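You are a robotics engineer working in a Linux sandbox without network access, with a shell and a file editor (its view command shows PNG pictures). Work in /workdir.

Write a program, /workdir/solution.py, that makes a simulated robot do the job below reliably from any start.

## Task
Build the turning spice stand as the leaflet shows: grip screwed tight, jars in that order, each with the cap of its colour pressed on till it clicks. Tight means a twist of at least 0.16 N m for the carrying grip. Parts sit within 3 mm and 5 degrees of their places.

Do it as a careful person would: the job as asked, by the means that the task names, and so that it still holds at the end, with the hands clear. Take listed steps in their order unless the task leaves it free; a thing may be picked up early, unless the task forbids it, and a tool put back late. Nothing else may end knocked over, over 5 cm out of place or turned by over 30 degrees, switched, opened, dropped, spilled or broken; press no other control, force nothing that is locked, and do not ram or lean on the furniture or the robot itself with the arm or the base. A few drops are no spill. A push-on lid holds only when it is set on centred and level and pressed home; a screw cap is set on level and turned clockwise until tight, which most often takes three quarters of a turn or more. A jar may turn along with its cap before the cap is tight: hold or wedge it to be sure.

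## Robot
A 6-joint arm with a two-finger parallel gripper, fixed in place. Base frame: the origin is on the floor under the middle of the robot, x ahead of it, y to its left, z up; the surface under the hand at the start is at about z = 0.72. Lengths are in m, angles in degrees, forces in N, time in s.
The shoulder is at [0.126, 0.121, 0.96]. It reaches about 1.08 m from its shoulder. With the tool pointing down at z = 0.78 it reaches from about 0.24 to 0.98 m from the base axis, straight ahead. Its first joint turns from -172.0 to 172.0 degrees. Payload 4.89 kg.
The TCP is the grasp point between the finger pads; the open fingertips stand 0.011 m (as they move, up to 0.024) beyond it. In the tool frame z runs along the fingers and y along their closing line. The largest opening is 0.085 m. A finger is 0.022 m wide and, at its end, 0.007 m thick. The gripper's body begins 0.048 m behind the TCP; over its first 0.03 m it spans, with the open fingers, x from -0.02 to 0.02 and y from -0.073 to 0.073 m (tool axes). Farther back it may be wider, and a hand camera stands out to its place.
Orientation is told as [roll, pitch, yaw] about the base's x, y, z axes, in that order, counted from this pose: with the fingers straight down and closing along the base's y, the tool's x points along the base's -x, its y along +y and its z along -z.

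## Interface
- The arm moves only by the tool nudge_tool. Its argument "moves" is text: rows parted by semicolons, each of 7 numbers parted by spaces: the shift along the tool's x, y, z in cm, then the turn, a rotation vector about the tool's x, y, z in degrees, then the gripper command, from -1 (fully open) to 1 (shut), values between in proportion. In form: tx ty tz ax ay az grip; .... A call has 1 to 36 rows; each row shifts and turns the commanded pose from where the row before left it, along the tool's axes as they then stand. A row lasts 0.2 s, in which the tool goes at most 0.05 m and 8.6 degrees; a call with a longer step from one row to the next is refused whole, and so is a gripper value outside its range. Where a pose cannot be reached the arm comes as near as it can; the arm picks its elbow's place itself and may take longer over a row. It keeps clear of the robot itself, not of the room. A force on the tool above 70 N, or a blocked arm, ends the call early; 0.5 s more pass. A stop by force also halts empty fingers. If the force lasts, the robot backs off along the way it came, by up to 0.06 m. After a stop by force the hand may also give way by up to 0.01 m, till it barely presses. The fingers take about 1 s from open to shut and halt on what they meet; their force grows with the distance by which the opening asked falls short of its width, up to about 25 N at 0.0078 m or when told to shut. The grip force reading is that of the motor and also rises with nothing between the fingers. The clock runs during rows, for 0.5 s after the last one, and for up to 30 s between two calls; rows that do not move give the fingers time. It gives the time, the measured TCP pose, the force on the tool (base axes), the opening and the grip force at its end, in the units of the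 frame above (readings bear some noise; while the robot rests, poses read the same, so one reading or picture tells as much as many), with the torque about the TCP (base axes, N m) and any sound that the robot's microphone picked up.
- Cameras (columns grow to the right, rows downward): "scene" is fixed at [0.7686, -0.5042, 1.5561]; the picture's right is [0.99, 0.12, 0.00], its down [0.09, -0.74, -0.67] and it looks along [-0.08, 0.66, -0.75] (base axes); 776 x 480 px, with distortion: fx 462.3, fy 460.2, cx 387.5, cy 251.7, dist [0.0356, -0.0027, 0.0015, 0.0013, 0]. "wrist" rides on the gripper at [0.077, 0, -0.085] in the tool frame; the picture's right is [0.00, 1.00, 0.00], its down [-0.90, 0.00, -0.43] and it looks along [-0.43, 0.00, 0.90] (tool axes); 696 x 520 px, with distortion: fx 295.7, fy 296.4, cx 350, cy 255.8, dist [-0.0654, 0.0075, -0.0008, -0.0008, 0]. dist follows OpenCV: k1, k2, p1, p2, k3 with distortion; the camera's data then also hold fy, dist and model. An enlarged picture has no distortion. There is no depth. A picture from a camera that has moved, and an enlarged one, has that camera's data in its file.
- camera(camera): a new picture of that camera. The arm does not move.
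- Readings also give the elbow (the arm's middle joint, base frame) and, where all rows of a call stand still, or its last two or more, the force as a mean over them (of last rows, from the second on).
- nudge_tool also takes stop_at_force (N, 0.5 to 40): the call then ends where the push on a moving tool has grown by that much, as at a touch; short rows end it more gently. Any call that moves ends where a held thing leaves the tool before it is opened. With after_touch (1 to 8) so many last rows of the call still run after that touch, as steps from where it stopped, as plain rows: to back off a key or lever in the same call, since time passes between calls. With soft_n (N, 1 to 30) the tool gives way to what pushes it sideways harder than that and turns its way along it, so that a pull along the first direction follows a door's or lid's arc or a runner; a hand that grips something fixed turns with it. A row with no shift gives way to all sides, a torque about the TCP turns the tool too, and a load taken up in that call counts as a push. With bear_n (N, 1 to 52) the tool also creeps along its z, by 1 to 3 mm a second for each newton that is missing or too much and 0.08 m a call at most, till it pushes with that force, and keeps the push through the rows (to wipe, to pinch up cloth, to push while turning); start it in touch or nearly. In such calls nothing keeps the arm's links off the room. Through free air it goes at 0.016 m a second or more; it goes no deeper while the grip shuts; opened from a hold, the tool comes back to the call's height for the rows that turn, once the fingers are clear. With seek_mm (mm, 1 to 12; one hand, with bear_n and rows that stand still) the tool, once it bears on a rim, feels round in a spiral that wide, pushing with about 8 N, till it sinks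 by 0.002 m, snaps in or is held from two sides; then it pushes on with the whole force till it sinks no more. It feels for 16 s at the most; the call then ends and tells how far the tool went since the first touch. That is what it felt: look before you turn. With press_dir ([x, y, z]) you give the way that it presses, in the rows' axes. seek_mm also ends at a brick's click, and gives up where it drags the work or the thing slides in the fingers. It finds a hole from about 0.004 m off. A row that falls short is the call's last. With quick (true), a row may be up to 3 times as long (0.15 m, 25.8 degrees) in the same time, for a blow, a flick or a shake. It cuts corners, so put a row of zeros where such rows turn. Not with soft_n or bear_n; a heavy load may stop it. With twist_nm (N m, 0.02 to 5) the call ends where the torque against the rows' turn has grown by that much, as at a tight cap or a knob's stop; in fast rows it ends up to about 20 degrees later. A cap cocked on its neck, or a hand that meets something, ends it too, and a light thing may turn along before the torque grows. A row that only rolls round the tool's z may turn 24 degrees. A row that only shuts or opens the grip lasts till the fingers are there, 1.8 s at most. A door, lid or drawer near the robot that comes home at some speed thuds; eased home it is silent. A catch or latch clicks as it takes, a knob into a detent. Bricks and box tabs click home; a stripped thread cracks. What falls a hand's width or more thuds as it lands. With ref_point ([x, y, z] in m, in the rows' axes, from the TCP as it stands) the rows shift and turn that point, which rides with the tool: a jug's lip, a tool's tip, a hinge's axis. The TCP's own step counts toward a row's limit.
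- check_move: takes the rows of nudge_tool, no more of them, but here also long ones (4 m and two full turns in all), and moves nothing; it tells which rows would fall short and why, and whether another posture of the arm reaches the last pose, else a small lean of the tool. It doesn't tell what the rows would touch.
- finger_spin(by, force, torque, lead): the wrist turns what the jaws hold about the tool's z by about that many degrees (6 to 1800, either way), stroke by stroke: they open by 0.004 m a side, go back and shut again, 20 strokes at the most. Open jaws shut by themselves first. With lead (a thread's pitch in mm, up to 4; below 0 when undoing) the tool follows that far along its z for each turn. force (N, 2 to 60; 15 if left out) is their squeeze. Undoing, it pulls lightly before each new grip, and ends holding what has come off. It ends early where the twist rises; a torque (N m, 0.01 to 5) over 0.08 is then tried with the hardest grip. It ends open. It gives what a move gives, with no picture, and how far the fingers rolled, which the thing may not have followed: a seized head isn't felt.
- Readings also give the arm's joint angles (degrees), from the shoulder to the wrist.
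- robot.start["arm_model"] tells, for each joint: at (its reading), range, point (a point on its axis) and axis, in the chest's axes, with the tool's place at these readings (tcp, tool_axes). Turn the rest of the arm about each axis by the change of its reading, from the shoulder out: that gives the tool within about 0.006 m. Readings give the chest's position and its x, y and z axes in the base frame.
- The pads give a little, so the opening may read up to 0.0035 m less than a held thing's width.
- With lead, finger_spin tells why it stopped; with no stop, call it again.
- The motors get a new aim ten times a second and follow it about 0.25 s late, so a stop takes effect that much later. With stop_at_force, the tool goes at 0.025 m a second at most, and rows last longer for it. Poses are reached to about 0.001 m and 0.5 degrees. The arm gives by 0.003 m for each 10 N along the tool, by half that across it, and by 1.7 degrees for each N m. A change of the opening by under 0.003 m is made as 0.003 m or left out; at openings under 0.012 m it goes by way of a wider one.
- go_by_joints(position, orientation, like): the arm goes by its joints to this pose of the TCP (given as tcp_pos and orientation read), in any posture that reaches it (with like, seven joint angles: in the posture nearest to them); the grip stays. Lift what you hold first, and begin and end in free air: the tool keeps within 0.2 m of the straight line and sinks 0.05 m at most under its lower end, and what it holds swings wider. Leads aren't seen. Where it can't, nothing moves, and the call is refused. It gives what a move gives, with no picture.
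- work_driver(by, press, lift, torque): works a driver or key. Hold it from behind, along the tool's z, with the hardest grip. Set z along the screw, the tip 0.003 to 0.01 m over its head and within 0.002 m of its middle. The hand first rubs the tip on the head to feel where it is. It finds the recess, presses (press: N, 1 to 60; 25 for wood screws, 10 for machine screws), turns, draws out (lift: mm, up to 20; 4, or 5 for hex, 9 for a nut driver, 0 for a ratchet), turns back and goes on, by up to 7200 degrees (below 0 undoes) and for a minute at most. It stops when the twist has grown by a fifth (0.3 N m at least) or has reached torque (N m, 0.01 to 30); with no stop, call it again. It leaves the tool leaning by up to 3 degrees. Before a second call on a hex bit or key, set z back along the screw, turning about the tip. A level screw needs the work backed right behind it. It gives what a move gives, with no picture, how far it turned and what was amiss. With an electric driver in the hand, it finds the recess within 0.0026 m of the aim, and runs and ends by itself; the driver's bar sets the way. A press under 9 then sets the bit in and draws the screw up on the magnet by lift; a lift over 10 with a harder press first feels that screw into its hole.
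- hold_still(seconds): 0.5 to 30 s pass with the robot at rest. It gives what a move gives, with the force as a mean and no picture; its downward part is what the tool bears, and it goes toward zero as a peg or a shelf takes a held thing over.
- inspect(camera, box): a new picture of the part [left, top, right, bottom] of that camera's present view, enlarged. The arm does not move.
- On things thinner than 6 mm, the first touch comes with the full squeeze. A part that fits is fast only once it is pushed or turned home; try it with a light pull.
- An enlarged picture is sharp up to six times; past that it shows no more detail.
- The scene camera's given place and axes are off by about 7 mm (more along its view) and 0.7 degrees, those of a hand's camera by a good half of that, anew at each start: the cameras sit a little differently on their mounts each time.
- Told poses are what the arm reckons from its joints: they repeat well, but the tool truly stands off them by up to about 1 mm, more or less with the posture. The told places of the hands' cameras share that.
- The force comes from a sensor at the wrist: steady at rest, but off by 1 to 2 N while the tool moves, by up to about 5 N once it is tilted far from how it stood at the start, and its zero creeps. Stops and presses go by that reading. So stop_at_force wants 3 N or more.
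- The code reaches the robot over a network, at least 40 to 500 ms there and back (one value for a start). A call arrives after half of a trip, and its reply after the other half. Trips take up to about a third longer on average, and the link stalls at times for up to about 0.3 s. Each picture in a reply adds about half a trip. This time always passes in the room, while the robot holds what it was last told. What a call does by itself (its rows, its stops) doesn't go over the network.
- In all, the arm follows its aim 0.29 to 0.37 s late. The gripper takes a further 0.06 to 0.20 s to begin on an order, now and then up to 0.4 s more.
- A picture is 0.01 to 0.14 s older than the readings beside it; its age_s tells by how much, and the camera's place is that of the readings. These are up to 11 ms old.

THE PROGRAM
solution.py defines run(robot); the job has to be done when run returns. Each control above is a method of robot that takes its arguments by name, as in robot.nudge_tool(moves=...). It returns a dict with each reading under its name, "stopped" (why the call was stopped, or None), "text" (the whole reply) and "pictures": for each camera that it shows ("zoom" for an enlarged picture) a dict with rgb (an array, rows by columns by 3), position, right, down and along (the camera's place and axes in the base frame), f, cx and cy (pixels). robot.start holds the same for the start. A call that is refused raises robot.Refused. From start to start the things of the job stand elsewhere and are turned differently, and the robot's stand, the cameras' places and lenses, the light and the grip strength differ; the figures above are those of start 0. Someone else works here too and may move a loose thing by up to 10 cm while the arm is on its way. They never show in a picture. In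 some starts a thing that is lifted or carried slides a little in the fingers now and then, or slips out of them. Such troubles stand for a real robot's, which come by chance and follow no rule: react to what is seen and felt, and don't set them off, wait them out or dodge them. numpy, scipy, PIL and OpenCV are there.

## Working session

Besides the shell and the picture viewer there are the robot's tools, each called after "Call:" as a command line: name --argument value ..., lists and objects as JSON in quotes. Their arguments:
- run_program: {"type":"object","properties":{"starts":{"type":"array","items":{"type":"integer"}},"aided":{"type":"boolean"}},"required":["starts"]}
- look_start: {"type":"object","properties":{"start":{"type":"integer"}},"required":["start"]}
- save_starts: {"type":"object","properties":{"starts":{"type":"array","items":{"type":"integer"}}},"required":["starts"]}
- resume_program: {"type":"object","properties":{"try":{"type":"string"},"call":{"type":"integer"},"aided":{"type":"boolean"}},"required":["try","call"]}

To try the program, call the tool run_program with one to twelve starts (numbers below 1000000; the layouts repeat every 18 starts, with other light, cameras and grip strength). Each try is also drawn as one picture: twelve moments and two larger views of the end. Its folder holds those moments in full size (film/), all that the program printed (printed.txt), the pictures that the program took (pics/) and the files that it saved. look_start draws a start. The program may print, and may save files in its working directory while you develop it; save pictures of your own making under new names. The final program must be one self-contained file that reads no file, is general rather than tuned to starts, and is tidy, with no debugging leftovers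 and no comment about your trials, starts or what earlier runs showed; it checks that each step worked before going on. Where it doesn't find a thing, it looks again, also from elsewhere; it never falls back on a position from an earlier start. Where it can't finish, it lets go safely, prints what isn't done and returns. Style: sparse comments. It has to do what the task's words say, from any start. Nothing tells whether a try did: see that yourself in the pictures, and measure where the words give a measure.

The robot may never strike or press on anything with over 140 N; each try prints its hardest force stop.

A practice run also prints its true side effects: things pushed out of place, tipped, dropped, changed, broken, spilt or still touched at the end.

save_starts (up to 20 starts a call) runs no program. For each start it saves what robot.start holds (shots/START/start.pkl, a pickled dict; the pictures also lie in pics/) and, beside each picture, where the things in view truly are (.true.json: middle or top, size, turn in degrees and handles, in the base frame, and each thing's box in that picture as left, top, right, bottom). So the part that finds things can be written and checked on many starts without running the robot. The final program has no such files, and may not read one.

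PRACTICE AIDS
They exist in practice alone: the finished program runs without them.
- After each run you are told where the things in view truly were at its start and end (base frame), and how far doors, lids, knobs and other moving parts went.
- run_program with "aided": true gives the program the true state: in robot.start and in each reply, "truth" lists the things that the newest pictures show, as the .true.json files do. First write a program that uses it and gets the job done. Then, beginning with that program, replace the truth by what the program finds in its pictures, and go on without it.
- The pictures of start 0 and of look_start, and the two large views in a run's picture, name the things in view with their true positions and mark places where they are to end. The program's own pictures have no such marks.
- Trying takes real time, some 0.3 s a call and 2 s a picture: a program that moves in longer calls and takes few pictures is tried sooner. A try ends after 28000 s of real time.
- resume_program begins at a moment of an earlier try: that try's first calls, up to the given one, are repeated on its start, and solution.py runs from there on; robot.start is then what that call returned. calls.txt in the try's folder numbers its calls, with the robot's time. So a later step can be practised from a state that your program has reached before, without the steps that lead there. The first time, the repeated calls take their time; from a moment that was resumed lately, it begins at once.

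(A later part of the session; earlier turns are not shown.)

```bash
cd /workdir; cat src/d_view.py src/e_station.py src/e_tfind.py
```

```text
# ---------------------------------------------------------------- pictures

class View:
    """A picture without distortion. `hand` is the tool's pose and opening if it rides on the hand."""

    def __init__(self, picture, hand=None, mount=None, gain=None):
        self.lens = np.array([[picture["f"], 0, picture["cx"]],
                              [0, picture.get("fy", picture["f"]), picture["cy"]], [0, 0, 1.0]])
        self.distortion = np.array(picture.get("dist", np.zeros(5)), float)
        image = np.asarray(picture["rgb"], np.float32)
        self.size = np.array(image.shape[1::-1])
        self.image = cv2.undistort(image, self.lens, self.distortion) if self.distortion.any() else image
        u, _, v = np.linalg.svd(np.array([picture["right"], picture["down"], picture["along"]], float))
        self.told = np.array(picture["position"], float), u @ v
        self.hand, self.gain = hand, gain
        self.place(np.zeros(6) if mount is None else mount)
        self.free = np.zeros(image.shape[:2], np.uint8)
        self.free[3:-3, 3:-3] = 1
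        self.maps = {}
        if hand is not None:
            self.hide_hand()

    def place(self, mount):
        """Corrects the told camera pose by a shift and a turn in the tool's axes."""
        self.eye, self.axes = self.told
        if self.hand is not None:
            tool = self.hand[1]
            self.eye = self.eye + tool @ mount[:3]
            self.axes = self.axes @ turn(tool @ mount[3:]).T

    def hide(self, points, grow=3):
        ahead = points[(points - self.eye) @ self.axes[2] > 0.008]
        if len(ahead) > 2:
            hull = cv2.convexHull(self.project(ahead).clip(-9000, 9000).astype(np.int32))
            cv2.fillConvexPoly(self.free, hull, 0)
            cv2.polylines(self.free, [hull], True, 0, grow)

    def hide_hand(self):
        p, axes, opening = self.hand
        parts = hand_parts(round(opening * 1000))
        for part in parts[:-2] + parts[-1:]:
            self.hide(p + part @ axes.T, 5)

    def project(self, points):
        c = (points - self.eye) @ (self.lens @ self.axes).T
        return c[..., :2] / np.maximum(c[..., 2:], 1e-3)

    def scale(self, point):
        """Pixels per metre at this point."""
        return self.lens[0, 0] / max((point - self.eye) @ self.axes[2], 0.02)

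    def sample(self, image, pixels):
        rows = pixels.reshape(len(pixels), -1, 2).astype(np.float32)
        values = cv2.remap(image, rows, None, cv2.INTER_LINEAR)
        return values.reshape(pixels.shape[:-1] + image.shape[2:])

    def index(self, pixels):
        return tuple(np.clip(pixels[..., i] + 0.5, 0, self.size[i] - 1).astype(int) for i in (1, 0))

    def shows(self, pixels):
        return self.free[self.index(pixels)] > 0

    def match_edges(self, points, tangents, reach):
        """For each model point: how far off the nearest picture edge lies (m), along which way, how clearly."""
        pixels = self.project(points)
        along = unit(self.project(points + 1e-4 * tangents) - pixels)
        normal = along[:, ::-1] * [1, -1]
        scale = self.scale(points.mean(axis=0))
        span = max(reach * scale, 1.5)
        stride = max(0.5, span / 12)
        offsets = np.arange(-int(span / stride) - 3, int(span / stride) + 4) * stride
        grid = pixels[:, None] + offsets[:, None] * normal[:, None]
        blur = round(max(0.6, 0.8 * stride), 1)
        if blur not in self.maps:
            self.maps[blur] = cv2.GaussianBlur(np.sqrt(self.image + 8) * 20, (0, 0), blur)
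        profile = sum(self.sample(self.maps[blur], grid + k * along[:, None]) for k in (-1.5, 0, 1.5)) / 3
        slope = np.linalg.norm(profile[:, 2:] - profile[:, :-2], axis=2) / (2 * stride) * (blur + 0.6)
        left, mid, right = slope[:, :-2], slope[:, 1:-1], slope[:, 2:]
        merit = np.sqrt(mid) * ((mid >= left) & (mid > right)) * np.exp(-(offsets[2:-2] / span) ** 2 * 1.5)
        pick = np.arange(len(points)), merit.argmax(axis=1)
        bend = np.minimum(left[pick] - 2 * mid[pick] + right[pick], -1e-6)
        found = offsets[2:-2][pick[1]] + stride * np.clip((left[pick] - right[pick]) / (2 * bend), -0.5, 0.5)
        clear = mid[pick] ** 2 / (mid[pick] ** 2 + 4.0 ** 2) * (merit[pick] > 0)
        way = np.stack([((self.project(points + 1e-5 * e) - pixels) * normal).sum(axis=1) for e in np.eye(3)], 1) / 1e-5
        gain = np.linalg.norm(way, axis=1)
        return found / gain, way / gain[:, None], clear, self.shows(grid[:, [0, len(offsets) // 2, -1]]).all(axis=1)


def fit(things, views, reaches, pull=None, mount=None):
    """Moves the things (and the camera's mount, if given) until their edges lie on those of the pictures.

    `pull` gives a thing's priors as rows (six weights for its shift and turn, wanted change).
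    Returns, for each thing, the share of its edges that was found in place."""
    size = 6 * len(things) + 6
    for reach in reaches:
        rows, wanted = [np.eye(size) * np.tile([20.0, 20, 20, 1, 1, 1], len(things) + 1)], [np.zeros(size)]
        hits = np.zeros((len(things), 2))
        for (i, thing), view in itertools.product(enumerate(things), views):
            scale = view.scale(thing.middle)
            points, tangents = thing.edges(view.eye, max(0.001, 3 / scale))
            keep = view.shows(view.project(points))
            if keep.sum() < 6:
                continue
            points = points[keep]
            off, way, clear, seen = view.match_edges(points, tangents[keep], reach)
            spread = max(0.35 * reach, 0.45 / scale)
            weight = seen * np.sqrt(clear) / (1 + (off / spread) ** 2) / (3 * spread)
            block = np.zeros((len(points), size))
            block[:, 6 * i:6 * i + 6] = np.hstack([way, np.cross(points - thing.middle, way)])
            if mount is not None:
                block[:, -6:] = -np.hstack([way @ view.hand[1], np.cross(points - view.eye, way) @ view.hand[1]])
            rows.append(block * weight[:, None])
            wanted.append(off * weight)
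            hits[i] += (seen * clear * (np.abs(off) < max(0.0004, 0.8 / scale))).sum(), seen.sum()
        for i, thing in enumerate(things):
            for weights, change in (pull(thing) if pull else []) + [(np.append([0, 0, 0], thing.axis * 1e4), 0.0)]:
                rows.append(np.zeros((1, size)))
                rows[-1][0, 6 * i:6 * i + 6] = weights
                wanted.append([change])
        step = np.linalg.lstsq(np.vstack(rows), np.concatenate(wanted), rcond=None)[0].reshape(-1, 6)
        for thing, change in zip(things, step):
            middle, thing.axis = thing.middle + change[:3], turn(change[3:]) @ thing.axis
            thing.foot = middle - thing.axis * thing.shape.height / 2
        if mount is not None:
            mount += step[-1]
            for view in views:
                view.place(mount)
    return hits[:, 0] / np.maximum(hits[:, 1], 12)


def keep_at(thing, direction, value, spread):
    """Prior: the thing's middle lies at `value` along the direction."""
    return np.append(direction, [0, 0, 0]) / spread, (value - thing.middle @ direction) / spread


def keep_square(thing, direction, spread):
    """Prior: the thing's axis is at right angles to the direction."""
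    return np.append([0, 0, 0], np.cross(thing.axis, direction)) / spread, -(thing.axis @ direction) / spread


def keep_upright(thing, spread=1e-4):
    return [keep_square(thing, direction, spread) for direction in np.eye(3)[:2]]


def standing(thing):
    """Priors for a thing that is known to stand upright at its present height."""
    height = thing.middle[2]
    return lambda t: keep_upright(t) + [keep_at(t, UP, height, 0.0001)]


def staying(thing, rise, lean):
    """Priors that hold a thing near its present height and direction."""
    height, directions = thing.middle[2], across(thing.axis)
    return lambda t: [keep_at(t, UP, height, rise)] + [keep_square(t, direction, lean) for direction in directions]


# ---------------------------------------------------------------- the work place

# Outlines as (x from, x to, y from, y to), measured from the post: x along the board, y towards the leaflet.
BOARD = (-0.490, 0.430, -0.105, 0.225)
TABLE = (-0.625, 0.565, -0.355, 0.428)
LEAFLET = (-0.242, 0.190, 0.227, 0.428)
LEAFLET_LEAN, LEAFLET_TOP = 0.566, 0.99
WALLS = (-0.63, 0.435)
PEGS = ((-0.040, 0.160), (0.045, 0.160), (-0.255, 0.173))
PEG = Shape([(12, 0), (12, 12), (4.5, 12.01), (4.5, 20)], [(12, 12)], hull=[(12, 0, 12), (4.5, 0, 20)])


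def outside(xy, outline):
    """Signed distance to a rectangle."""
    x = np.maximum(outline[0] - xy[..., 0], xy[..., 0] - outline[1])
    y = np.maximum(outline[2] - xy[..., 1], xy[..., 1] - outline[3])
    return corner_distance(x, y)


def corner_distance(a, b):
    return np.hypot(np.maximum(a, 0), np.maximum(b, 0)) + np.minimum(np.maximum(a, b), 0)


def distance_to(thing, points):
    rel = points - thing.foot
    h = rel @ thing.axis
    r = np.sqrt(np.maximum((rel * rel).sum(axis=-1) - h * h, 0))
    return np.min([corner_distance(r - radius, np.maximum(low - h, h - high))
                   for radius, low, high in thing.shape.hull], axis=0)


class Station:
    """The table with its board, base and leaflet."""

    def __init__(self, post, yaw):
        self.base = Thing("base", BASE, foot=at_height(np.array([*post[:2], 0.0]), BOARD_Z))
        self.yaw = yaw

    @property
    def axes(self):
        return np.array([heading(self.yaw), heading(self.yaw + 90)])

    def local(self, points):
        return (points - self.base.foot) @ self.axes.T

    def place(self, x, y, z):
        return at_height(self.base.foot + np.array([x, y]) @ self.axes, z)

    def floor(self, points):
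        return np.where(outside(self.local(points), BOARD) < 0, BOARD_Z, TABLE_Z)

    def pegs(self):
        return [Thing("peg", PEG, foot=self.place(*xy, BOARD_Z)) for xy in PEGS]

    def leaflet_corners(self):
        edge = ((LEAFLET[2], TABLE_Z), (LEAFLET[2] + LEAFLET_LEAN * (LEAFLET_TOP - TABLE_Z), LEAFLET_TOP), (LEAFLET[3], TABLE_Z))
        return np.array([self.place(x, y + 0.01, z) for x in (LEAFLET[0] + 0.015, LEAFLET[1] - 0.015) for y, z in edge])

    def wall_distance(self, points):
        """How far each point is from the walls and the leaflet."""
        xy, z = self.local(points), points[..., 2]
        front = (LEAFLET[2] + LEAFLET_LEAN * (z - TABLE_Z) - xy[..., 1]) / np.hypot(1, LEAFLET_LEAN)
        beside = np.maximum(LEAFLET[0] - xy[..., 0], xy[..., 0] - LEAFLET[1])
        leaflet = corner_distance(corner_distance(front, beside), z - LEAFLET_TOP)
        return np.min([leaflet, xy[..., 0] - WALLS[0], WALLS[1] - xy[..., 1]], axis=0)

    def distance(self, points, things=()):
        """How far each point is from the furniture and from the given things."""
        xy, z = self.local(points), points[..., 2]
        parts = [z - TABLE_Z, corner_distance(outside(xy, BOARD), z - BOARD_Z), self.wall_distance(points)]
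        low, high = points.reshape(-1, 3).min(axis=0), points.reshape(-1, 3).max(axis=0)
        for thing in (self.base, *self.pegs(), *things):
            near = thing.shape.radius + thing.shape.height / 2 + 0.07
            if (thing.middle > low - near).all() and (thing.middle < high + near).all():
                parts.append(distance_to(thing, points))
        return np.min(parts, axis=0)


def from_above(view, image, centre, half, cell, z):
    """The image laid out on the level z round a centre, and where the view covers that."""
    steps = np.arange(-round(half / cell), round(half / cell) + 1) * cell
    x, y = np.meshgrid(centre[0] + steps, centre[1] + steps)
    points = np.stack([x, y, np.full_like(x, z)], axis=-1)
    pixels = view.project(points)
    return view.sample(image, pixels), view.shows(pixels), points


def find_station(view, centre, spread, yaws, cell):
    """Matches the pattern of wooden board, dark base and plain table."""
    image = cv2.GaussianBlur(view.image, (0, 0), 1.0)
    warmth = np.clip((image[..., 0] - image[..., 2]) / (image.sum(axis=2) + 60), 0, 0.3)
    half = 0.66
    seen, covered, points = from_above(view, warmth, centre, spread + half, cell, BOARD_Z)
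    covered = covered.astype(np.float32)
    seen = seen * covered
    size = round(half / cell)
    grid = np.stack([*np.meshgrid(*[np.arange(-size, size + 1) * cell] * 2), np.zeros([2 * size + 1] * 2)], axis=-1)
    best = (-1.0, None)
    for yaw in yaws:
        xy = Station(np.zeros(3), yaw).local(grid)
        radius = np.hypot(xy[..., 0], xy[..., 1])
        weight = (outside(xy, BOARD) < 0.09) * (xy[..., 1] < BOARD[3]) * np.where(radius < 0.11, 3.0, 1.0)
        wood = (outside(xy, BOARD) < 0) * (radius > BASE.radius) * weight
        n, w, s, ss, sw = (cv2.matchTemplate(a, b.astype(np.float32), cv2.TM_CCORR) for a, b in (
            (covered, weight), (covered, wood), (seen, weight), (seen * seen, weight), (seen, wood)))
        n = np.maximum(n, 1)
        match = (sw - s * w / n) / np.sqrt(np.maximum((ss - s * s / n) * (w - w * w / n), 1e-3))
        match *= np.minimum(1, n / (0.35 * weight.sum()))
        row, column = np.unravel_index(match.argmax(), match.shape)
        if match[row, column] > best[0]:
            best = float(match[row, column]), Station(points[row + size, column + size], yaw)
    return best[1]


def fit_yaw(station, views):
    """Turns the station about its post until the board's outline lies on that of the pictures."""
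    corners = np.array([(BOARD[i], BOARD[j]) for i, j in ((0, 3), (0, 2), (1, 2), (1, 3))])
    s = np.linspace(0.03, 0.97, 60)[:, None]
    for reach in (0.02, 0.012, 0.006, 0.004):
        moment = weight = 0.0
        for view, (a, b) in itertools.product(views, zip(corners, corners[1:])):
            points = np.array([station.place(*xy, BOARD_Z) for xy in a + s * (b - a)])
            points = points[view.shows(view.project(points))]
            if len(points) > 5:
                along = np.tile(unit((b - a) @ station.axes), (len(points), 1))
                off, way, clear, seen = view.match_edges(points, along, reach)
                lever = np.cross(points - station.base.foot, way)[:, 2]
                trust = seen * clear / (1 + (off / (0.4 * reach)) ** 2)
                moment, weight = moment + (trust * lever * off).sum(), weight + (trust * lever ** 2).sum()
        station.yaw += np.degrees(moment / max(weight, 0.01))


# ---------------------------------------------------------------- finding parts

B0 = 0.25
WOOD = np.array([0.87, 0.735, 0.525])
# Hue in degrees, saturation and brightness (the table top being 1), each as the range that counts fully.
COLOURS = {
    "red": ((-6, 8), (0.55, 1), (0.2, 2)), "orange": ((16, 27), (0.68, 1), (0.5, 2)),
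    "yellow": ((44, 56), (0.62, 1), (0.55, 2)), "green": ((100, 160), (0.35, 1), (0.15, 2)),
    "blue": ((-150, -125), (0.35, 1), (0.2, 2)), "white": (None, (0, 0.16), (0.85, 2)),
    "black": (None, (0, 0.3), (0, 0.4)), "brass": ((34, 45), (0.6, 1), (0.3, 1.6)),
    "brown": ((8, 22), (0.42, 0.75), (0.25, 0.8)), "steel": (None, (0, 0.26), (0.45, 1.0)),
    "grey": (None, (0, 0.14), (0.35, 0.75)),
}


def white_balance(station, views):
    """The gains that give the board its known colour."""
    spots = np.array([station.place(x, y, BOARD_Z) for x in np.arange(*BOARD[:2], 0.01)
                      for y in np.arange(*BOARD[2:], 0.01)])
    seen = np.vstack([view.sample(view.image, view.project(spots))[view.shows(view.project(spots))] for view in views])
    warmth = (seen[:, 0] - seen[:, 2]) / (seen.sum(axis=1) + 60)
    return WOOD / np.median(seen[np.abs(warmth - np.median(warmth)) < 0.04], axis=0)


def colour_map(view, colour):
    """How well each pixel fits the colour."""
    if colour not in view.maps:
        rgb = cv2.GaussianBlur(view.image, (0, 0), 0.8) * view.gain.astype(np.float32)
        hue, saturation, value = cv2.split(cv2.cvtColor(rgb, cv2.COLOR_RGB2HSV))
        view.maps[colour] = np.ones_like(hue)
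        for channel, span, soft in zip((wrap(hue), saturation, value), COLOURS[colour], (6, 0.12, 0.18)):
            if span:
                view.maps[colour] *= np.clip(1 - np.maximum(span[0] - channel, channel - span[1]) / soft, 0, 1)
    return view.maps[colour]


def edge_map(view, blur):
    """The local edge direction as a doubled-angle vector, whose length tells how clear the edge is."""
    if ("edges", blur) not in view.maps:
        image = cv2.GaussianBlur(np.sqrt(view.image + 8) * 20, (0, 0), max(0.8, blur / 2))
        dx, dy = (cv2.Sobel(image, cv2.CV_32F, *order) / 8 for order in ((1, 0), (0, 1)))
        xx, yy, xy = (cv2.GaussianBlur((a * b).sum(axis=2), (0, 0), blur) for a, b in ((dx, dx), (dy, dy), (dx, dy)))
        view.maps["edges", blur] = np.dstack([yy - xx, -2 * xy]) / (xx + yy + 16 / blur)[..., None]
    return view.maps["edges", blur]


@functools.lru_cache(maxsize=None)
def aspects(shape):
    """Edge points, their tangents and painted points round the middle, as seen from each tenth degree of elevation."""
    profile = np.vstack([[shape.bore, 0], shape.outline, [shape.bore, shape.height]])
    length = np.linalg.norm(np.diff(profile, axis=0), axis=1)
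    area = np.append(0, np.cumsum(length * (profile[1:, 0] + profile[:-1, 0])))
    count = np.arange(1500)
    r, h = (np.interp((count + 0.5) / len(count) * area[-1], area, column) for column in profile.T)
    skin = np.column_stack([r * np.cos(2.39996 * count), r * np.sin(2.39996 * count), h])
    coat = np.full(len(count), -1)
    for index, (low, high, _) in enumerate(shape.paint):
        coat[(h >= low) & (h <= high)] = index
    middle, table = UP * shape.height / 2, []
    for elevation in np.radians(np.arange(-90, 91, 10)):
        eye = middle + 0.3 * np.array([np.cos(elevation), 0, np.sin(elevation)])
        points, tangents = shape.edges(eye, 0.002)
        painted = np.flatnonzero(shape.in_sight(skin, eye) & (coat >= 0))
        painted = painted if len(painted) else np.flatnonzero(coat >= 0)
        painted = painted[np.linspace(0, len(painted) - 1, 24).astype(int)]
        some = np.linspace(0, len(points) - 1, 64).astype(int)
        sight = unit(points - eye) * 0.3
        crowd = np.exp(-np.linalg.norm(sight[some, None] - sight, axis=2) ** 2 / 0.002 ** 2).sum(axis=1)
        table.append((points[some] - middle, tangents[some], len(points) / crowd, skin[painted] - middle, coat[painted]))
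    return [np.array(column) for column in zip(*table)]


def likeness(thing, middles, axes, views, slack):
    """How much the pictures look like the thing at each of these places, from 0 to 1."""
    points, tangents, share, painted, coat = aspects(thing.shape)
    share = share / share[9:].mean()
    sums = np.zeros((4, len(middles)))
    for view in views:
        near = np.flatnonzero(view.shows(view.project(middles)))
        if not len(near):
            continue
        toward, axis = unit(view.eye - middles[near]), axes[near]
        rise = (toward * axis).sum(axis=1)
        first = unit(toward - rise[:, None] * axis)
        frames = np.stack([first, np.cross(axis, first), axis], axis=1)
        aspect = np.rint(np.degrees(np.arcsin(rise.clip(-1, 1))) / 10).astype(int) + 9
        weight = 0.3 / np.linalg.norm(view.eye - middles[near], axis=1)
        rim = middles[near, None] + points[aspect] @ frames
        pixels = view.project(rim)
        along = unit(view.project(rim + 1e-4 * tangents[aspect] @ frames) - pixels)
        blur = 2 ** max(0, round(2 * np.log2(slack * view.scale(middles[near].mean(axis=0)))) / 2)
        edge, seen = edge_map(view, blur)[view.index(pixels)], view.shows(pixels)
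        agree = edge[..., 0] * (along[..., 0] ** 2 - along[..., 1] ** 2) + edge[..., 1] * 2 * along[..., 0] * along[..., 1]
        sums[:2, near] += weight * [(seen * share[aspect] * (np.maximum(agree, -0.2) - B0)).mean(axis=1), seen.mean(axis=1)]
        pixels = view.project(middles[near, None] + painted[aspect] @ frames)
        coats = np.dstack([colour_map(view, thing.colour if name == "own" else name) for *_, name in thing.shape.paint])
        seen = view.shows(pixels)
        sums[2:, near] += weight * [(seen * coats[(*view.index(pixels), coat[aspect])]).mean(axis=1), seen.mean(axis=1)]
    return np.maximum(B0 + sums[0] / (sums[1] + 0.15), 0) * np.sqrt(sums[2] / (sums[3] + 0.15))


def rest_height(shape, axes):
    """How high the middle lies when the thing touches a level floor."""
    rise, (radius, low, high) = axes[..., 2:], shape.hull.T
    ends = np.maximum((shape.height / 2 - low) * rise, (shape.height / 2 - high) * rise)
    return (radius * np.sqrt(np.maximum(1 - rise ** 2, 0)) + ends).max(axis=-1)


def search(thing, views, spots, floor):
    """Likely poses of the thing over these spots, the best first."""
    shape, random = thing.shape, np.random.default_rng(0)
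    glow, count = np.zeros(len(spots)), np.full(len(spots), 0.1)
    for view in views:
        pixels = view.project(spots + UP * (floor(spots)[:, None] - spots[:, 2:] + min(shape.radius, shape.height / 2)))
        spread = 0.5 * shape.radius * view.scale(spots.mean(axis=0))
        paint = np.max([colour_map(view, thing.colour if name == "own" else name) for *_, name in shape.paint], axis=0)
        busy = np.linalg.norm(edge_map(view, 1.0), axis=2) ** 2
        hint = np.minimum(cv2.GaussianBlur(paint, (0, 0), spread), 4 * cv2.GaussianBlur(busy, (0, 0), 1.5 * spread))
        glow += hint[view.index(pixels)] * view.shows(pixels)
        count += view.shows(pixels)
    spots = spots[np.argsort(-glow / count)[:min(6000, (glow / count > 0.12).sum())]]
    if not len(spots):
        return []
    poses = np.array(shape.poses)
    axes, middles = np.tile(poses, (len(spots), 1)), np.repeat(spots, len(poses), axis=0)
    middles[:, 2] = floor(middles) + rest_height(shape, axes) + shape.perch / 2
    merit = np.concatenate([likeness(thing, middles[i:i + 8000], axes[i:i + 8000], views, 0.003)
                            for i in range(0, len(middles), 8000)])
    seeds = []
    while len(seeds) < 24 and merit.max() > 0.05:
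        seeds.append(merit.argmax())
        near = np.linalg.norm(middles - middles[seeds[-1]], axis=1) < 0.45 * shape.radius
        merit[near & (axes @ axes[seeds[-1]] > 0.85)] = 0
    if not seeds:
        return []
    middles, axes, each = middles[seeds], axes[seeds], np.arange(len(seeds))
    for size in (0.005, 0.004, 0.003, 0.003, 0.002, 0.002, 0.0015, 0.001, 0.001, 0.0007):
        scatter = random.normal(size=(2, len(seeds), 60, 3)) * size * np.linspace(0, 1, 60)[:, None] ** 0.5
        tried = middles[:, None] + scatter[0]
        leaning = unit(axes[:, None] + scatter[1] / max(shape.radius, shape.height / 2))
        raised = tried[..., 2] - floor(tried) - rest_height(shape, leaning)
        tried[..., 2] += raised.clip(-0.008, 0.02) - raised
        merit = likeness(thing, tried.reshape(-1, 3), leaning.reshape(-1, 3), views, 0.6 * size).reshape(len(seeds), -1)
        middles, axes = tried[each, merit.argmax(axis=1)], leaning[each, merit.argmax(axis=1)]
    found = []
    for i in np.argsort(-merit.max(axis=1) * np.where(axes[:, 2] < -0.5, 0.85, 1)):
        if all(norm(pose.middle - middles[i]) > 0.008 or pose.axis @ axes[i] < 0.9 for pose in found):
            found.append(thing.moved(middles[i] - axes[i] * shape.height / 2, axes[i]))
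    return found
```

```bash
cd /workdir; cat src/f_motion.py src/g_look.py src/h_handle.py
```

```text
# ---------------------------------------------------------------- free ways

CAMERA = np.array([0.077, 0.0, -0.085])
SIGHT = unit([-0.14, 0.0, 1.0])


class Cell:
    """The robot in its station: what is where, what the hand holds, and which ways are free."""

    def __init__(self, robot):
        self.robot, self.arm = robot, Arm(robot)
        self.station = None
        self.mount, self.gain = np.zeros(6), None
        self.wide = View(robot.start["pictures"]["wrist"])
        self.wide_pose = self.arm.p, self.arm.axes
        self.things = []
        self.held = None

    def obstacles(self, *but):
        return [thing for thing in self.things if thing.foot is not None and thing not in but]

    def arm_spheres(self, p, axes):
        found = self.arm.model.solve(p, axes[:, 2])
        if found is None:
            return None
        elbow, fore, knuckle, wrist = found[2]
        left, link = unit(knuckle - fore), unit(wrist - knuckle)
        runs = [(elbow, fore, 8), (fore - 0.02 * left, knuckle, 4), (knuckle - 0.02 * link, wrist, 4),
                (wrist - 0.02 * axes[:, 2], wrist + 0.04 * axes[:, 2], 3), (elbow, elbow + 0.16 * left, 3)]
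        return np.vstack([np.linspace(*run) for run in runs])

    def room(self, poses, points, things):
        """The clearance of the arm and of these points of the hand at each pose."""
        spheres = [self.arm_spheres(*pose) for pose in poses]
        if any(centres is None for centres in spheres):
            return np.full(len(poses), -1.0)
        hand = np.array([p + points @ axes.T for p, axes in poses])
        return np.minimum(self.station.distance(hand, things).min(axis=1),
                          self.station.distance(np.array(spheres), things).min(axis=1) - 0.058)

    def load_points(self):
        points = hand_points(self.arm.width if self.held else self.arm.opening)
        return np.vstack([points, self.held.skin()]) if self.held else points

    def within_reach(self, p, axes):
        """The nearest place to p, towards the robot, that the hand gets to."""
        for back in np.arange(0, 0.5, 0.02):
            q = p - back * unit(flat(p))
            if self.arm.model.joints(q, axes, margin=5.0) is not None:
                return q
        return p

    def route(self, goal):
        """Corners of a free way from here to the goal, or None."""
        start = self.arm.p, self.arm.axes
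        points, things = self.load_points(), self.obstacles()
        hang = max(-(points @ axes[2]).min() for _, axes in (start, goal))
        over_jars = BOARD_Z + JAR.height + 0.016 + hang
        ways = [[goal]] if min(start[0][2], goal[0][2]) > over_jars or norm(goal[0] - start[0]) < 0.03 else []
        for detour, lift in itertools.product((False, True), (0.0, 0.04, 0.08, 0.13, 0.2)):
            raised = [(self.within_reach(at_height(p, max(p[2], over_jars + lift)), axes), axes)
                      for p, axes in (start, goal)]
            if detour:
                front = at_height(self.station.place(0, -0.17, 0), over_jars + lift)
                raised.insert(1, (front, hanging(bearing(front) + 90)))
            ways.append(raised + [goal])
        for way in ways:
            corners = [start]
            for pose in way:
                if norm(pose[0] - corners[-1][0]) > 1e-4 or norm(pose[1] - corners[-1][1]) > 1e-4:
                    corners.append(pose)
            try:
                poses = [start] + [pose for a, b in zip(corners, corners[1:]) for pose in self.arm.line(a, b, 0.015)]
            except Trouble:
                continue
            room = self.room(poses, points, things)
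            places = np.array([p for p, _ in poses])
            needed = [end_room - 0.0015 + 0.1 * np.linalg.norm(places - end, axis=1)
                      for end_room, end in ((room[0], start[0]), (room[-1], goal[0]))]
            if (room > np.minimum(np.min(needed, axis=0), 0.012)).all() and room[-1] > 0:
                return corners[1:]
        return None

    def travel(self, p, axes):
        way = self.route((p, axes))
        if way is None:
            raise Trouble("no free way")
        reply = self.arm.go(*way, pause=1)
        if reply["stopped"] or norm(self.arm.p - p) > 0.01:
            raise Trouble(f"the arm did not get through: {reply['stopped']}")

    def take(self, reply, name):
        return View(reply["pictures"][name], (self.arm.p, self.arm.axes, self.arm.width), self.mount, self.gain)

    def vantage(self, target, offset, side=None):
        """A free pose with the camera near `target + offset`, looking at the target."""
        points, things = self.load_points(), self.obstacles()
        side = bearing(self.arm.axes[:, 0]) if side is None else side
        homeward = unit(flat(self.station.place(0, -0.5, 0) - target))
        for shift, roll in itertools.product(np.arange(0, 1.3, 0.15), (0, 180, 30, -30, 150, -150, 60, -60, 90, -90)):
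            sight = -unit(offset + shift * norm(offset) * homeward)
            axes = tool_axes(sight, heading(side + roll)) @ swing(SIGHT, UP)
            p = target - sight * norm(offset) - axes @ CAMERA
            if self.arm.model.joints(p, axes, margin=6.0) is not None and self.room([(p, axes)], points, things)[0] > 0.02:
                return p, axes
        raise Trouble("no place to look from")

    def look(self):
        return self.take(self.robot.camera(camera="wrist"), "wrist")

    def look_closely(self, point, radius):
        """An enlarged picture of the hand's camera round this point."""
        p, axes = self.wide_pose
        point = p + axes @ (self.arm.axes.T @ (point - self.arm.p) - self.mount[:3])
        half = max(radius * self.wide.scale(point), self.wide.size[1] / 12) * self.wide.size / self.wide.size[1]
        half = np.minimum(half, self.wide.size / 2)
        centre = np.clip(self.wide.project(point), half, self.wide.size - half)
        box = [int(v) for v in (*(centre - half), *(centre + half))]
        return self.take(self.robot.inspect(camera="wrist", box=box), "zoom")


# ---------------------------------------------------------------- looking round

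# Where the camera looks on its round (x, y from the post) and which way it faces there.
ROUND = ((0.2, 0.1, 0), (0.38, 0.26, 90), (0.47, 0.05, 0), (0.36, -0.1, -90), (0, -0.15, -90), (-0.36, -0.1, -90),
         (-0.52, 0.08, 180), (-0.46, 0.26, 90), (-0.22, 0.1, 180), (0, 0.1, -90))
WIDE = (0.025,) * 4 + (0.015,) * 3
COARSE = (0.008,) * 4 + (0.004,) * 3
FINE = (0.003, 0.003, 0.002, 0.002, 0.001, 0.001, 0.0006, 0.0006)
SEEN, SURE = 0.3, 0.4


def score(thing, views, pull, reaches=FINE):
    """Fits the thing to the pictures and tells how well they show it."""
    quality = fit([thing], views, reaches, pull)[0]
    return float(np.sqrt(quality * likeness(thing, thing.middle[None], thing.axis[None], views, 0.0008)[0]))


def settle(thing, views):
    """Refines a rough pose; a thing that stands flat is set upright on what bears it. Returns the score."""
    merit = 0.92 * score(thing, views, staying(thing, 0.004, 0.3))
    if thing.shape.reversible and thing.axis[2] < 0:
        thing.foot, thing.axis = thing.point(thing.shape.height), -thing.axis
    top, tilt = thing.point(thing.shape.height), thing.tilt
    for level in sorted({TABLE_Z, BOARD_Z, BOARD_Z + thing.shape.perch}):
        if tilt < 25 and abs(top[2] - thing.shape.height - level) < 0.005:
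            stood = thing.moved(at_height(top, level), UP)
            other = score(stood, views, standing(stood))
            if other > merit:
                thing.foot, thing.axis, merit = stood.foot, UP, other
    return merit * (0.85 if thing.tilt > 135 or 38 < thing.tilt < 60 else 1.0)


class Lookout(Cell):
    """Finds the station and the parts."""

    def find_base(self):
        """Finds the station in the scene camera, then the post and the hand camera's mount from close by."""
        scene = View(self.robot.start["pictures"]["scene"])
        for attempt in range(3):
            centre = scene.eye + scene.axes[2] * (BOARD_Z - scene.eye[2]) / scene.axes[2][2]
            self.station = find_station(scene, centre, 0.3, bearing(centre) - 90 + np.arange(-75, 76, 2.0), 0.01)
            self.travel(self.station.place(0, 0, 0.96 + 0.04 * attempt), hanging(self.station.yaw - 90))
            if self.calibrate():
                return
            self.mount[:] = 0
            self.travel(at_height(self.wide_pose[0] * 0.9, 1.0 + 0.1 * attempt), self.wide_pose[1])
            scene = View(self.robot.camera(camera="scene")["pictures"]["scene"])
        raise Trouble("the base is not to be seen")

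    def calibrate(self):
        views = [self.look()]
        self.station = find_station(views[0], self.station.base.foot, 0.07, [self.station.yaw], 0.005)
        base = self.station.base
        if fit([base], views, WIDE + COARSE, standing(base))[0] < 0.3:
            return False
        for side, lean in ((-180, 0), (-90, -28), (-90, 22), (-10, 0)):
            axes = hanging(self.station.yaw + side)
            axes = turn(axes[:, 1] * np.radians(lean)) @ axes
            pose = base.point(0.042) - 0.13 * axes[:, 2], axes
            if self.route(pose) is not None:
                self.travel(*pose)
                views.append(self.look())
        fit([base], views, WIDE + COARSE, standing(base), self.mount)
        fit([base], views, COARSE + FINE + (0.0005,) * 3, keep_upright, self.mount)
        if min(fit([base.moved(base.foot, UP)], [view], [0.0005])[0] for view in views) < 0.45:
            return False
        self.gain = white_balance(self.station, views[:1])
        self.arm.offset = UP * (BOARD_Z - base.foot[2])
        self.arm.note(self.arm.reply)
        base.foot, base.axis = at_height(base.foot, BOARD_Z), UP
        return True

    def look_from(self, target, offset, side=None):
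        self.travel(*self.vantage(target, offset, side))
        view = self.look()
        view.hide(self.station.leaflet_corners(), 1)
        return view

    def look_about(self, target, distance, count=3):
        """Pictures of a place from several sides."""
        sights = [unit(UP + 0.55 * heading(self.station.yaw + 90 + side)) for side in range(15, 360, 30)]
        room = np.array([self.station.wall_distance(target + np.outer((0.06, 0.12, distance), sight)).min()
                         for sight in sights])
        free = np.flatnonzero(room >= min(0.025, np.median(room)))
        picks = free[np.linspace(0, len(free), count, endpoint=False).astype(int) + len(free) // (2 * count)]
        return [self.look_from(target, distance * sights[i]) for i in picks]

    def floor(self, points):
        """The height of what a loose thing would lie on."""
        level, radius = self.station.floor(points), np.linalg.norm(self.station.local(points), axis=-1)
        if any(thing.built and thing.shape is TURNTABLE for thing in self.things):
            return np.where(radius < TURNTABLE.radius, DECK_Z + 0.005, level)
        return np.where(radius < BASE.radius, BOARD_Z + 0.012, level)

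    def spots(self, taken, centre=None, radius=None):
        """A grid over the table, or over a circle on it, without the places that are taken."""
        x, y = np.meshgrid(np.arange(*TABLE[:2], 0.005), np.arange(*TABLE[2:], 0.005))
        spots = self.station.base.foot + np.column_stack([x.ravel(), y.ravel()]) @ self.station.axes
        if centre is not None:
            spots = spots[np.linalg.norm((spots - centre)[:, :2], axis=1) < radius]
        spots[:, 2] = self.floor(spots) + 0.004
        free = self.station.wall_distance(spots) > 0.008
        for thing in taken:
            free &= distance_to(thing, spots) > 0
        return spots[free]

    def candidates(self, thing, views, spots, taken):
        """Poses in which the pictures show the thing, as (score, pose), the best first."""
        found = []
        for pose in search(thing, views, spots, self.floor)[:8]:
            merit = settle(pose, [view for view in views if view.shows(view.project(pose.skin())).mean() > 0.3])
            free = all(distance_to(other, pose.middle) > 0 for other in taken)
            if merit > SEEN and free and self.station.wall_distance(pose.skin()).min() > -0.012:
                found.append((merit, pose))
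        return sorted(found, key=lambda entry: -entry[0])

    def go_round(self, shift=0):
        """Pictures of the whole table; another shift gives other points of view."""
        aside = 0.07 * heading(137.0 * shift) * (shift > 0)
        return [self.look_from(self.station.place(x, y, BOARD_Z), 0.33 * UP + aside, self.station.yaw + side)
                for x, y, side in ROUND]

    def identify(self, views):
        """Finds all loose parts; each place goes to one part only."""
        loose = [thing for thing in self.things if not thing.built and thing is not self.carried]
        taken = [thing for thing in self.things if thing.built]
        for group in ([t for t in loose if t.shape is TURNTABLE], [t for t in loose if t.shape is not TURNTABLE]):
            spots, places, poses = self.spots(taken), [], {}
            merits = np.zeros((len(group), 8 * len(group)))
            for i, thing in enumerate(group):
                thing.foot = None
                for merit, pose in self.candidates(thing, views, spots, taken):
                    j = next((j for j, place in enumerate(places) if norm(place - pose.middle) < 0.028), len(places))
                    places[j:j + 1] = places[j:j + 1] or [pose.middle]
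                    if merit > merits[i, j]:
                        merits[i, j], poses[i, j] = merit, pose
            for i, j in zip(*linear_sum_assignment(-merits)):
                if (i, j) in poses:
                    group[i].foot, group[i].axis = poses[i, j].foot, poses[i, j].axis
                    taken.append(group[i])

    def look_for(self, thing, radius):
        """Finds the thing within the radius of where it was."""
        taken = self.obstacles(thing)
        views = self.look_about(thing.middle, 0.17 + radius + 0.5 * thing.shape.radius)
        found = self.candidates(thing, views, self.spots(taken, thing.middle, radius), taken)
        if found and found[0][0] > (SURE if radius < 0.05 else SEEN):
            thing.foot, thing.axis = found[0][1].foot, found[0][1].axis
            return True
        return False

    def locate(self, thing, moved=False):
        """Looks closely at the thing, and round about for it if it has gone."""
        if not moved and self.look_for(thing, 0.03):
            return
        if not (self.look_for(thing, 0.14) and (self.stands_plainly(thing) or self.look_for(thing, 0.03))):
            raise Trouble(f"the {thing.name} is not where it was")

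    def stands_plainly(self, thing):
        """Whether it stands upright, far from the board's edge, where it might lean."""
        edge = abs(outside(self.station.local(thing.foot), BOARD))
        return thing.tilt < 0.1 and (edge > 0.045 or thing.shape is TURNTABLE)


# ---------------------------------------------------------------- picking up and putting down

Grasp = collections.namedtuple("Grasp", "cost p axes opening back rest")
AS_IT_IS, STANDING, LAID = range(3)  # how a gripped thing can be put down: in its place, or first aside
SLANTS = (0, 12, 20, 28, 35, 40, 45, 50, 55, 62, 70, 80, 90, 100, 110, 118, 125, 130, 135, 140, 145)


def upward(held, rest):
    """The direction in the tool's frame that points up when the held thing stands or lies."""
    return unit(held.axis * held.axis[2] - UP) if rest == LAID else held.axis


def way_to_rest(held):
    """Whether the hand can stand the thing on the table, or only lay it down; None if neither."""
    points = hand_points(held.shape.width)
    for rest in (STANDING, LAID):
        up = upward(held, rest)
        spare = ((points - held.middle) @ up).min() + rest_height(held.shape, UP * (up @ held.axis))
        if angle(up, -UP) < 64 and spare > (0.0005 if angle(up, -UP) < 30 else 0.003):
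            return rest
    return None


class Handler(Lookout):
    """Grips the parts, and stands up or moves those that cannot be fitted as they lie."""

    def holding(self):
        """The held thing as it stands in the room."""
        return self.held.moved(self.arm.p + self.arm.axes @ self.held.foot, self.arm.axes @ self.held.axis)

    def grasps(self, thing):
        """All ways to close the fingers across the thing, with what each would cost in free space."""
        shape, (first, second) = thing.shape, across(thing.axis)
        for slant, sign, (rank, (height, depth)) in itertools.product(SLANTS, (1, -1), enumerate(shape.holds)):
            if (slant == 0 and sign < 0) or (depth > 0.01 and slant > 0):
                continue
            axis = np.array([-sign * np.sin(np.radians(slant)), 0, -np.cos(np.radians(slant))])
            held = thing.moved(UP * (finger_reach(shape.width) - depth) - height * axis, axis)
            rest = way_to_rest(held) if slant else AS_IT_IS
            if rest is None or distance_to(held, hand_points(shape.width + 0.008)).min() < 0.002:
                continue
            for side in np.radians(np.arange(0, 360, 7.5)):
                radial = np.cos(side) * first + np.sin(side) * second
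                axes = tool_axes(-thing.axis, sign * radial) @ swing(axis, -UP)
                tilt = angle(axes[:, 2], -UP)
                if tilt < 64:
                    cost = 25 * rest + 0.3 * max(tilt, angle(upward(held, rest), -UP)) + 4 * rank
                    yield cost, thing.foot - axes @ held.foot, axes, rest

    def plan_grasp(self, thing):
        shape, others, best = thing.shape, self.obstacles(thing), None
        pads = np.vstack(hand_parts(round(shape.width * 1000))[:4])
        for cost, p, axes, rest in sorted(self.grasps(thing), key=lambda grasp: grasp[0]):
            if best and cost > best.cost:
                break
            z = axes[:, 2]
            back = max(0.06, finger_reach(shape.width) + 0.025 - ((thing.skin() - p) @ z).min())
            roll = self.arm.roll_to(p, axes)
            if roll is None or self.arm.roll_to(p - back * z, axes) is None:
                continue
            sight = np.linspace(thing.middle, p - back * z + axes @ CAMERA, 12)[3:]
            cost += 0.01 * roll + 500 * max(0.0, 0.02 - self.station.distance(sight, others).min())
            way = [(p - s * z, axes) for s in np.linspace(0, back, 5)]
            for gap, extra in ((0.008, 0), (0.005, 4), (0.0035, 10)):
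                opening = shape.width + 2 * gap
                room = self.room(way, np.vstack([hand_points(opening), pads]), others).min()
                total = cost + extra + 4000 * max(0.0, 0.008 - room) + 100 * max(0.0, 0.02 - room)
                if room > 0.001 and (best is None or total < best.cost):
                    best = Grasp(total, p, axes, opening, back, rest)
                if room > 0.007 or room < -0.012:
                    break
        if best is None:
            raise Trouble(f"no way to grip the {thing.name}")
        return best

    def pick(self, thing, grasp):
        """Grips the thing if it is still there."""
        axes, z = grasp.axes, grasp.axes[:, 2]
        self.arm.opening = grasp.opening
        self.travel(grasp.p - grasp.back * z, axes)
        seen = thing.moved(thing.foot, thing.axis)
        view = self.look_closely(thing.middle, thing.shape.size + 0.008)
        pull = standing(seen) if thing.tilt < 0.1 else staying(seen, 0.0001, 0.003)
        if score(seen, [view], pull) < SURE or norm(seen.middle - thing.middle) > 0.005:
            return False
        p = grasp.p + seen.middle - thing.middle
        thing.foot = thing.foot + seen.middle - thing.middle
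        self.arm.go((p - (grasp.back - 0.01) * z, axes))
        self.arm.go((p, axes), step=0.005, stop_at_force=7)
        if norm(self.arm.p - p) > 0.003:
            raise Trouble(f"the fingers met something on the way to the {thing.name}")
        self.arm.set_opening(0.0)
        if not -0.0055 < self.arm.width - thing.shape.width < 0.003:
            self.arm.set_opening(grasp.opening)
            raise Trouble(f"the fingers missed the {thing.name}")
        foot, axis = self.arm.axes.T @ (thing.foot - self.arm.p), self.arm.axes.T @ thing.axis
        self.carried, self.held = thing, thing.moved(foot * [1, 0, 1], axis * [1, 0, 1])
        thing.foot = None
        return True

    def check_hold(self):
        if self.arm.width < self.held.shape.width - 0.007:
            raise Trouble(f"the {self.held.name} slipped out")

    def measure_held(self):
        """Sees how the thing sits in the fingers; it may have slid."""
        self.check_hold()
        (x, y, z), tied = self.arm.axes.T, self.holding()
        view = self.look_closely(tied.middle, tied.shape.size + 0.012)
        grid = np.array(list(itertools.product(np.arange(-10, 11, 2), np.arange(-10, 21, 2), np.arange(-30, 31, 5))))
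        middles = tied.middle + (grid[:, :1] * x + grid[:, 1:2] * z) / 1000
        lean, sideways = np.radians(grid[:, 2:]), np.cross(y, tied.axis)
        axes = np.cos(lean) * tied.axis + np.sin(lean) * sideways
        best = likeness(tied, middles, axes, [view], 0.0015).argmax()
        free = tied.moved(middles[best] - axes[best] * tied.shape.height / 2, axes[best])
        centre, depth = self.arm.p @ y, tied.middle @ z

        def between_pads(t):
            return [keep_at(t, y, centre, 0.0002), keep_square(t, y, 0.002)]

        def as_gripped(t):
            return between_pads(t) + [keep_at(t, z, depth, 0.00005), keep_square(t, sideways, 0.0005)]

        merits = score(tied, [view], as_gripped), score(free, [view], between_pads) - 0.06
        if max(merits) < SEEN:
            raise Trouble(f"the {tied.name} is not to be seen in the fingers")
        seen = tied if merits[0] >= merits[1] else free
        foot, axis = self.arm.axes.T @ (seen.foot - self.arm.p), self.arm.axes.T @ seen.axis
        self.held = seen.moved(foot * [1, 0, 1], axis * [1, 0, 1])

    def pose_for(self, foot, side):
        """The pose that has the held thing upright on this spot, the camera towards the side."""
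        axes = hanging(side) @ swing(self.held.axis, -UP)
        return foot - axes @ self.held.foot, axes

    def resting_pose(self, spot, side, rest):
        up = upward(self.held, rest)
        axes = hanging(side) @ swing(up, -UP)
        middle = spot + UP * rest_height(self.held.shape, axes @ self.held.axis)
        return middle - axes @ self.held.middle, axes

    def plan_rest(self, rest):
        """A free, level spot for the held thing, and the side for the camera there."""
        shape, things, best = self.held.shape, self.obstacles(), (np.inf, None, None)
        grid = itertools.product(np.arange(-0.45, 0.4, 0.03), (-0.23, -0.2, -0.17, -0.06, -0.03, 0, 0.03, 0.06, 0.09))
        spots = np.array([self.station.place(x, y, BOARD_Z if y > BOARD[2] else TABLE_Z) for x, y in grid])
        edge = np.abs(outside(self.station.local(spots), BOARD)) - shape.size
        space = np.min([distance_to(thing, at_height(spots, thing.middle[2]))
                        for thing in things + self.station.pegs()], axis=0) - shape.size
        space = np.minimum(space, np.linalg.norm(self.station.local(spots), axis=1) - 0.125 - shape.size)
        costs = (np.linalg.norm(spots - self.arm.p, axis=1) + 8 * np.maximum(0.07 - space, 0)
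                 + 8 * np.maximum(0.02 - edge, 0) + 3 * np.maximum(np.linalg.norm(spots[:, :2], axis=1) - 0.85, 0))
        points = hand_points(shape.width + 0.016)
        for i in [i for i in np.argsort(costs) if space[i] > 0.005 and edge[i] > -0.03][:40]:
            for side in range(0, 360, 20) if costs[i] < best[0] else ():
                p, axes = self.resting_pose(spots[i], side, rest)
                way = [(p, axes), (p + 0.03 * UP, axes), (p - 0.06 * axes[:, 2], axes)]
                rolls = [self.arm.roll_to(*pose) for pose in way]
                if None not in rolls:
                    room = self.room([(q + 0.006 * UP, axes) for q, _ in way], points, things).min()
                    cost = costs[i] + 0.0005 * rolls[0] + 30 * max(0.0, 0.02 - room)
                    if room > 0.004 and cost < best[0]:
                        best = cost, spots[i], side
        if best[1] is None:
            raise Trouble(f"no room to put the {self.held.name} down")
        return best[1:]

    def set_aside(self, rest):
        spot, side = self.plan_rest(rest)
        self.travel(*self.resting_pose(spot + 0.03 * UP, side, rest))
        self.measure_held()
        self.arm.go(self.resting_pose(spot + 0.015 * UP, side, rest))
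        self.arm.go(self.resting_pose(spot - 0.004 * UP, side, rest), step=0.002, stop_at_force=4)
        self.check_hold()
        put = self.holding()
        if put.middle[2] - rest_height(put.shape, put.axis) > spot[2] + 0.006:
            raise Trouble(f"something is in the way of the {put.name}")
        thing = self.let_go(0.016)
        if rest == STANDING:
            thing.foot, thing.axis = at_height(put.foot, spot[2]), UP

    def let_go(self, gap):
        """Opens the fingers by the gap and draws them off the thing."""
        thing, put = self.carried, self.holding()
        thing.foot, thing.axis = put.foot, put.axis
        self.carried = self.held = None
        self.arm.set_opening(thing.shape.width + gap)
        p, axes = self.arm.p, self.arm.axes
        back = finger_reach(self.arm.width) + 0.012 - ((thing.skin() - p) @ axes[:, 2]).min()
        self.arm.go((p - max(back, 0.02) * axes[:, 2], axes), step=0.012)
        return thing

    def fetch(self, thing, any_way=False):
        """Gets the thing into the hand, upright along the fingers unless any way will do."""
        if thing.foot is None:
            raise Trouble(f"the {thing.name} has not been found")
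        known = self.stands_plainly(thing)
        for _ in range(7):
            if not known:
                self.locate(thing)
            grasp = self.plan_grasp(thing)
            if not self.pick(thing, grasp):
                self.locate(thing, moved=known)
                known = True
            elif grasp.rest == AS_IT_IS or any_way:
                return
            else:
                self.set_aside(grasp.rest)
                known = grasp.rest == STANDING
        raise Trouble(f"the {thing.name} could not be taken up")
```

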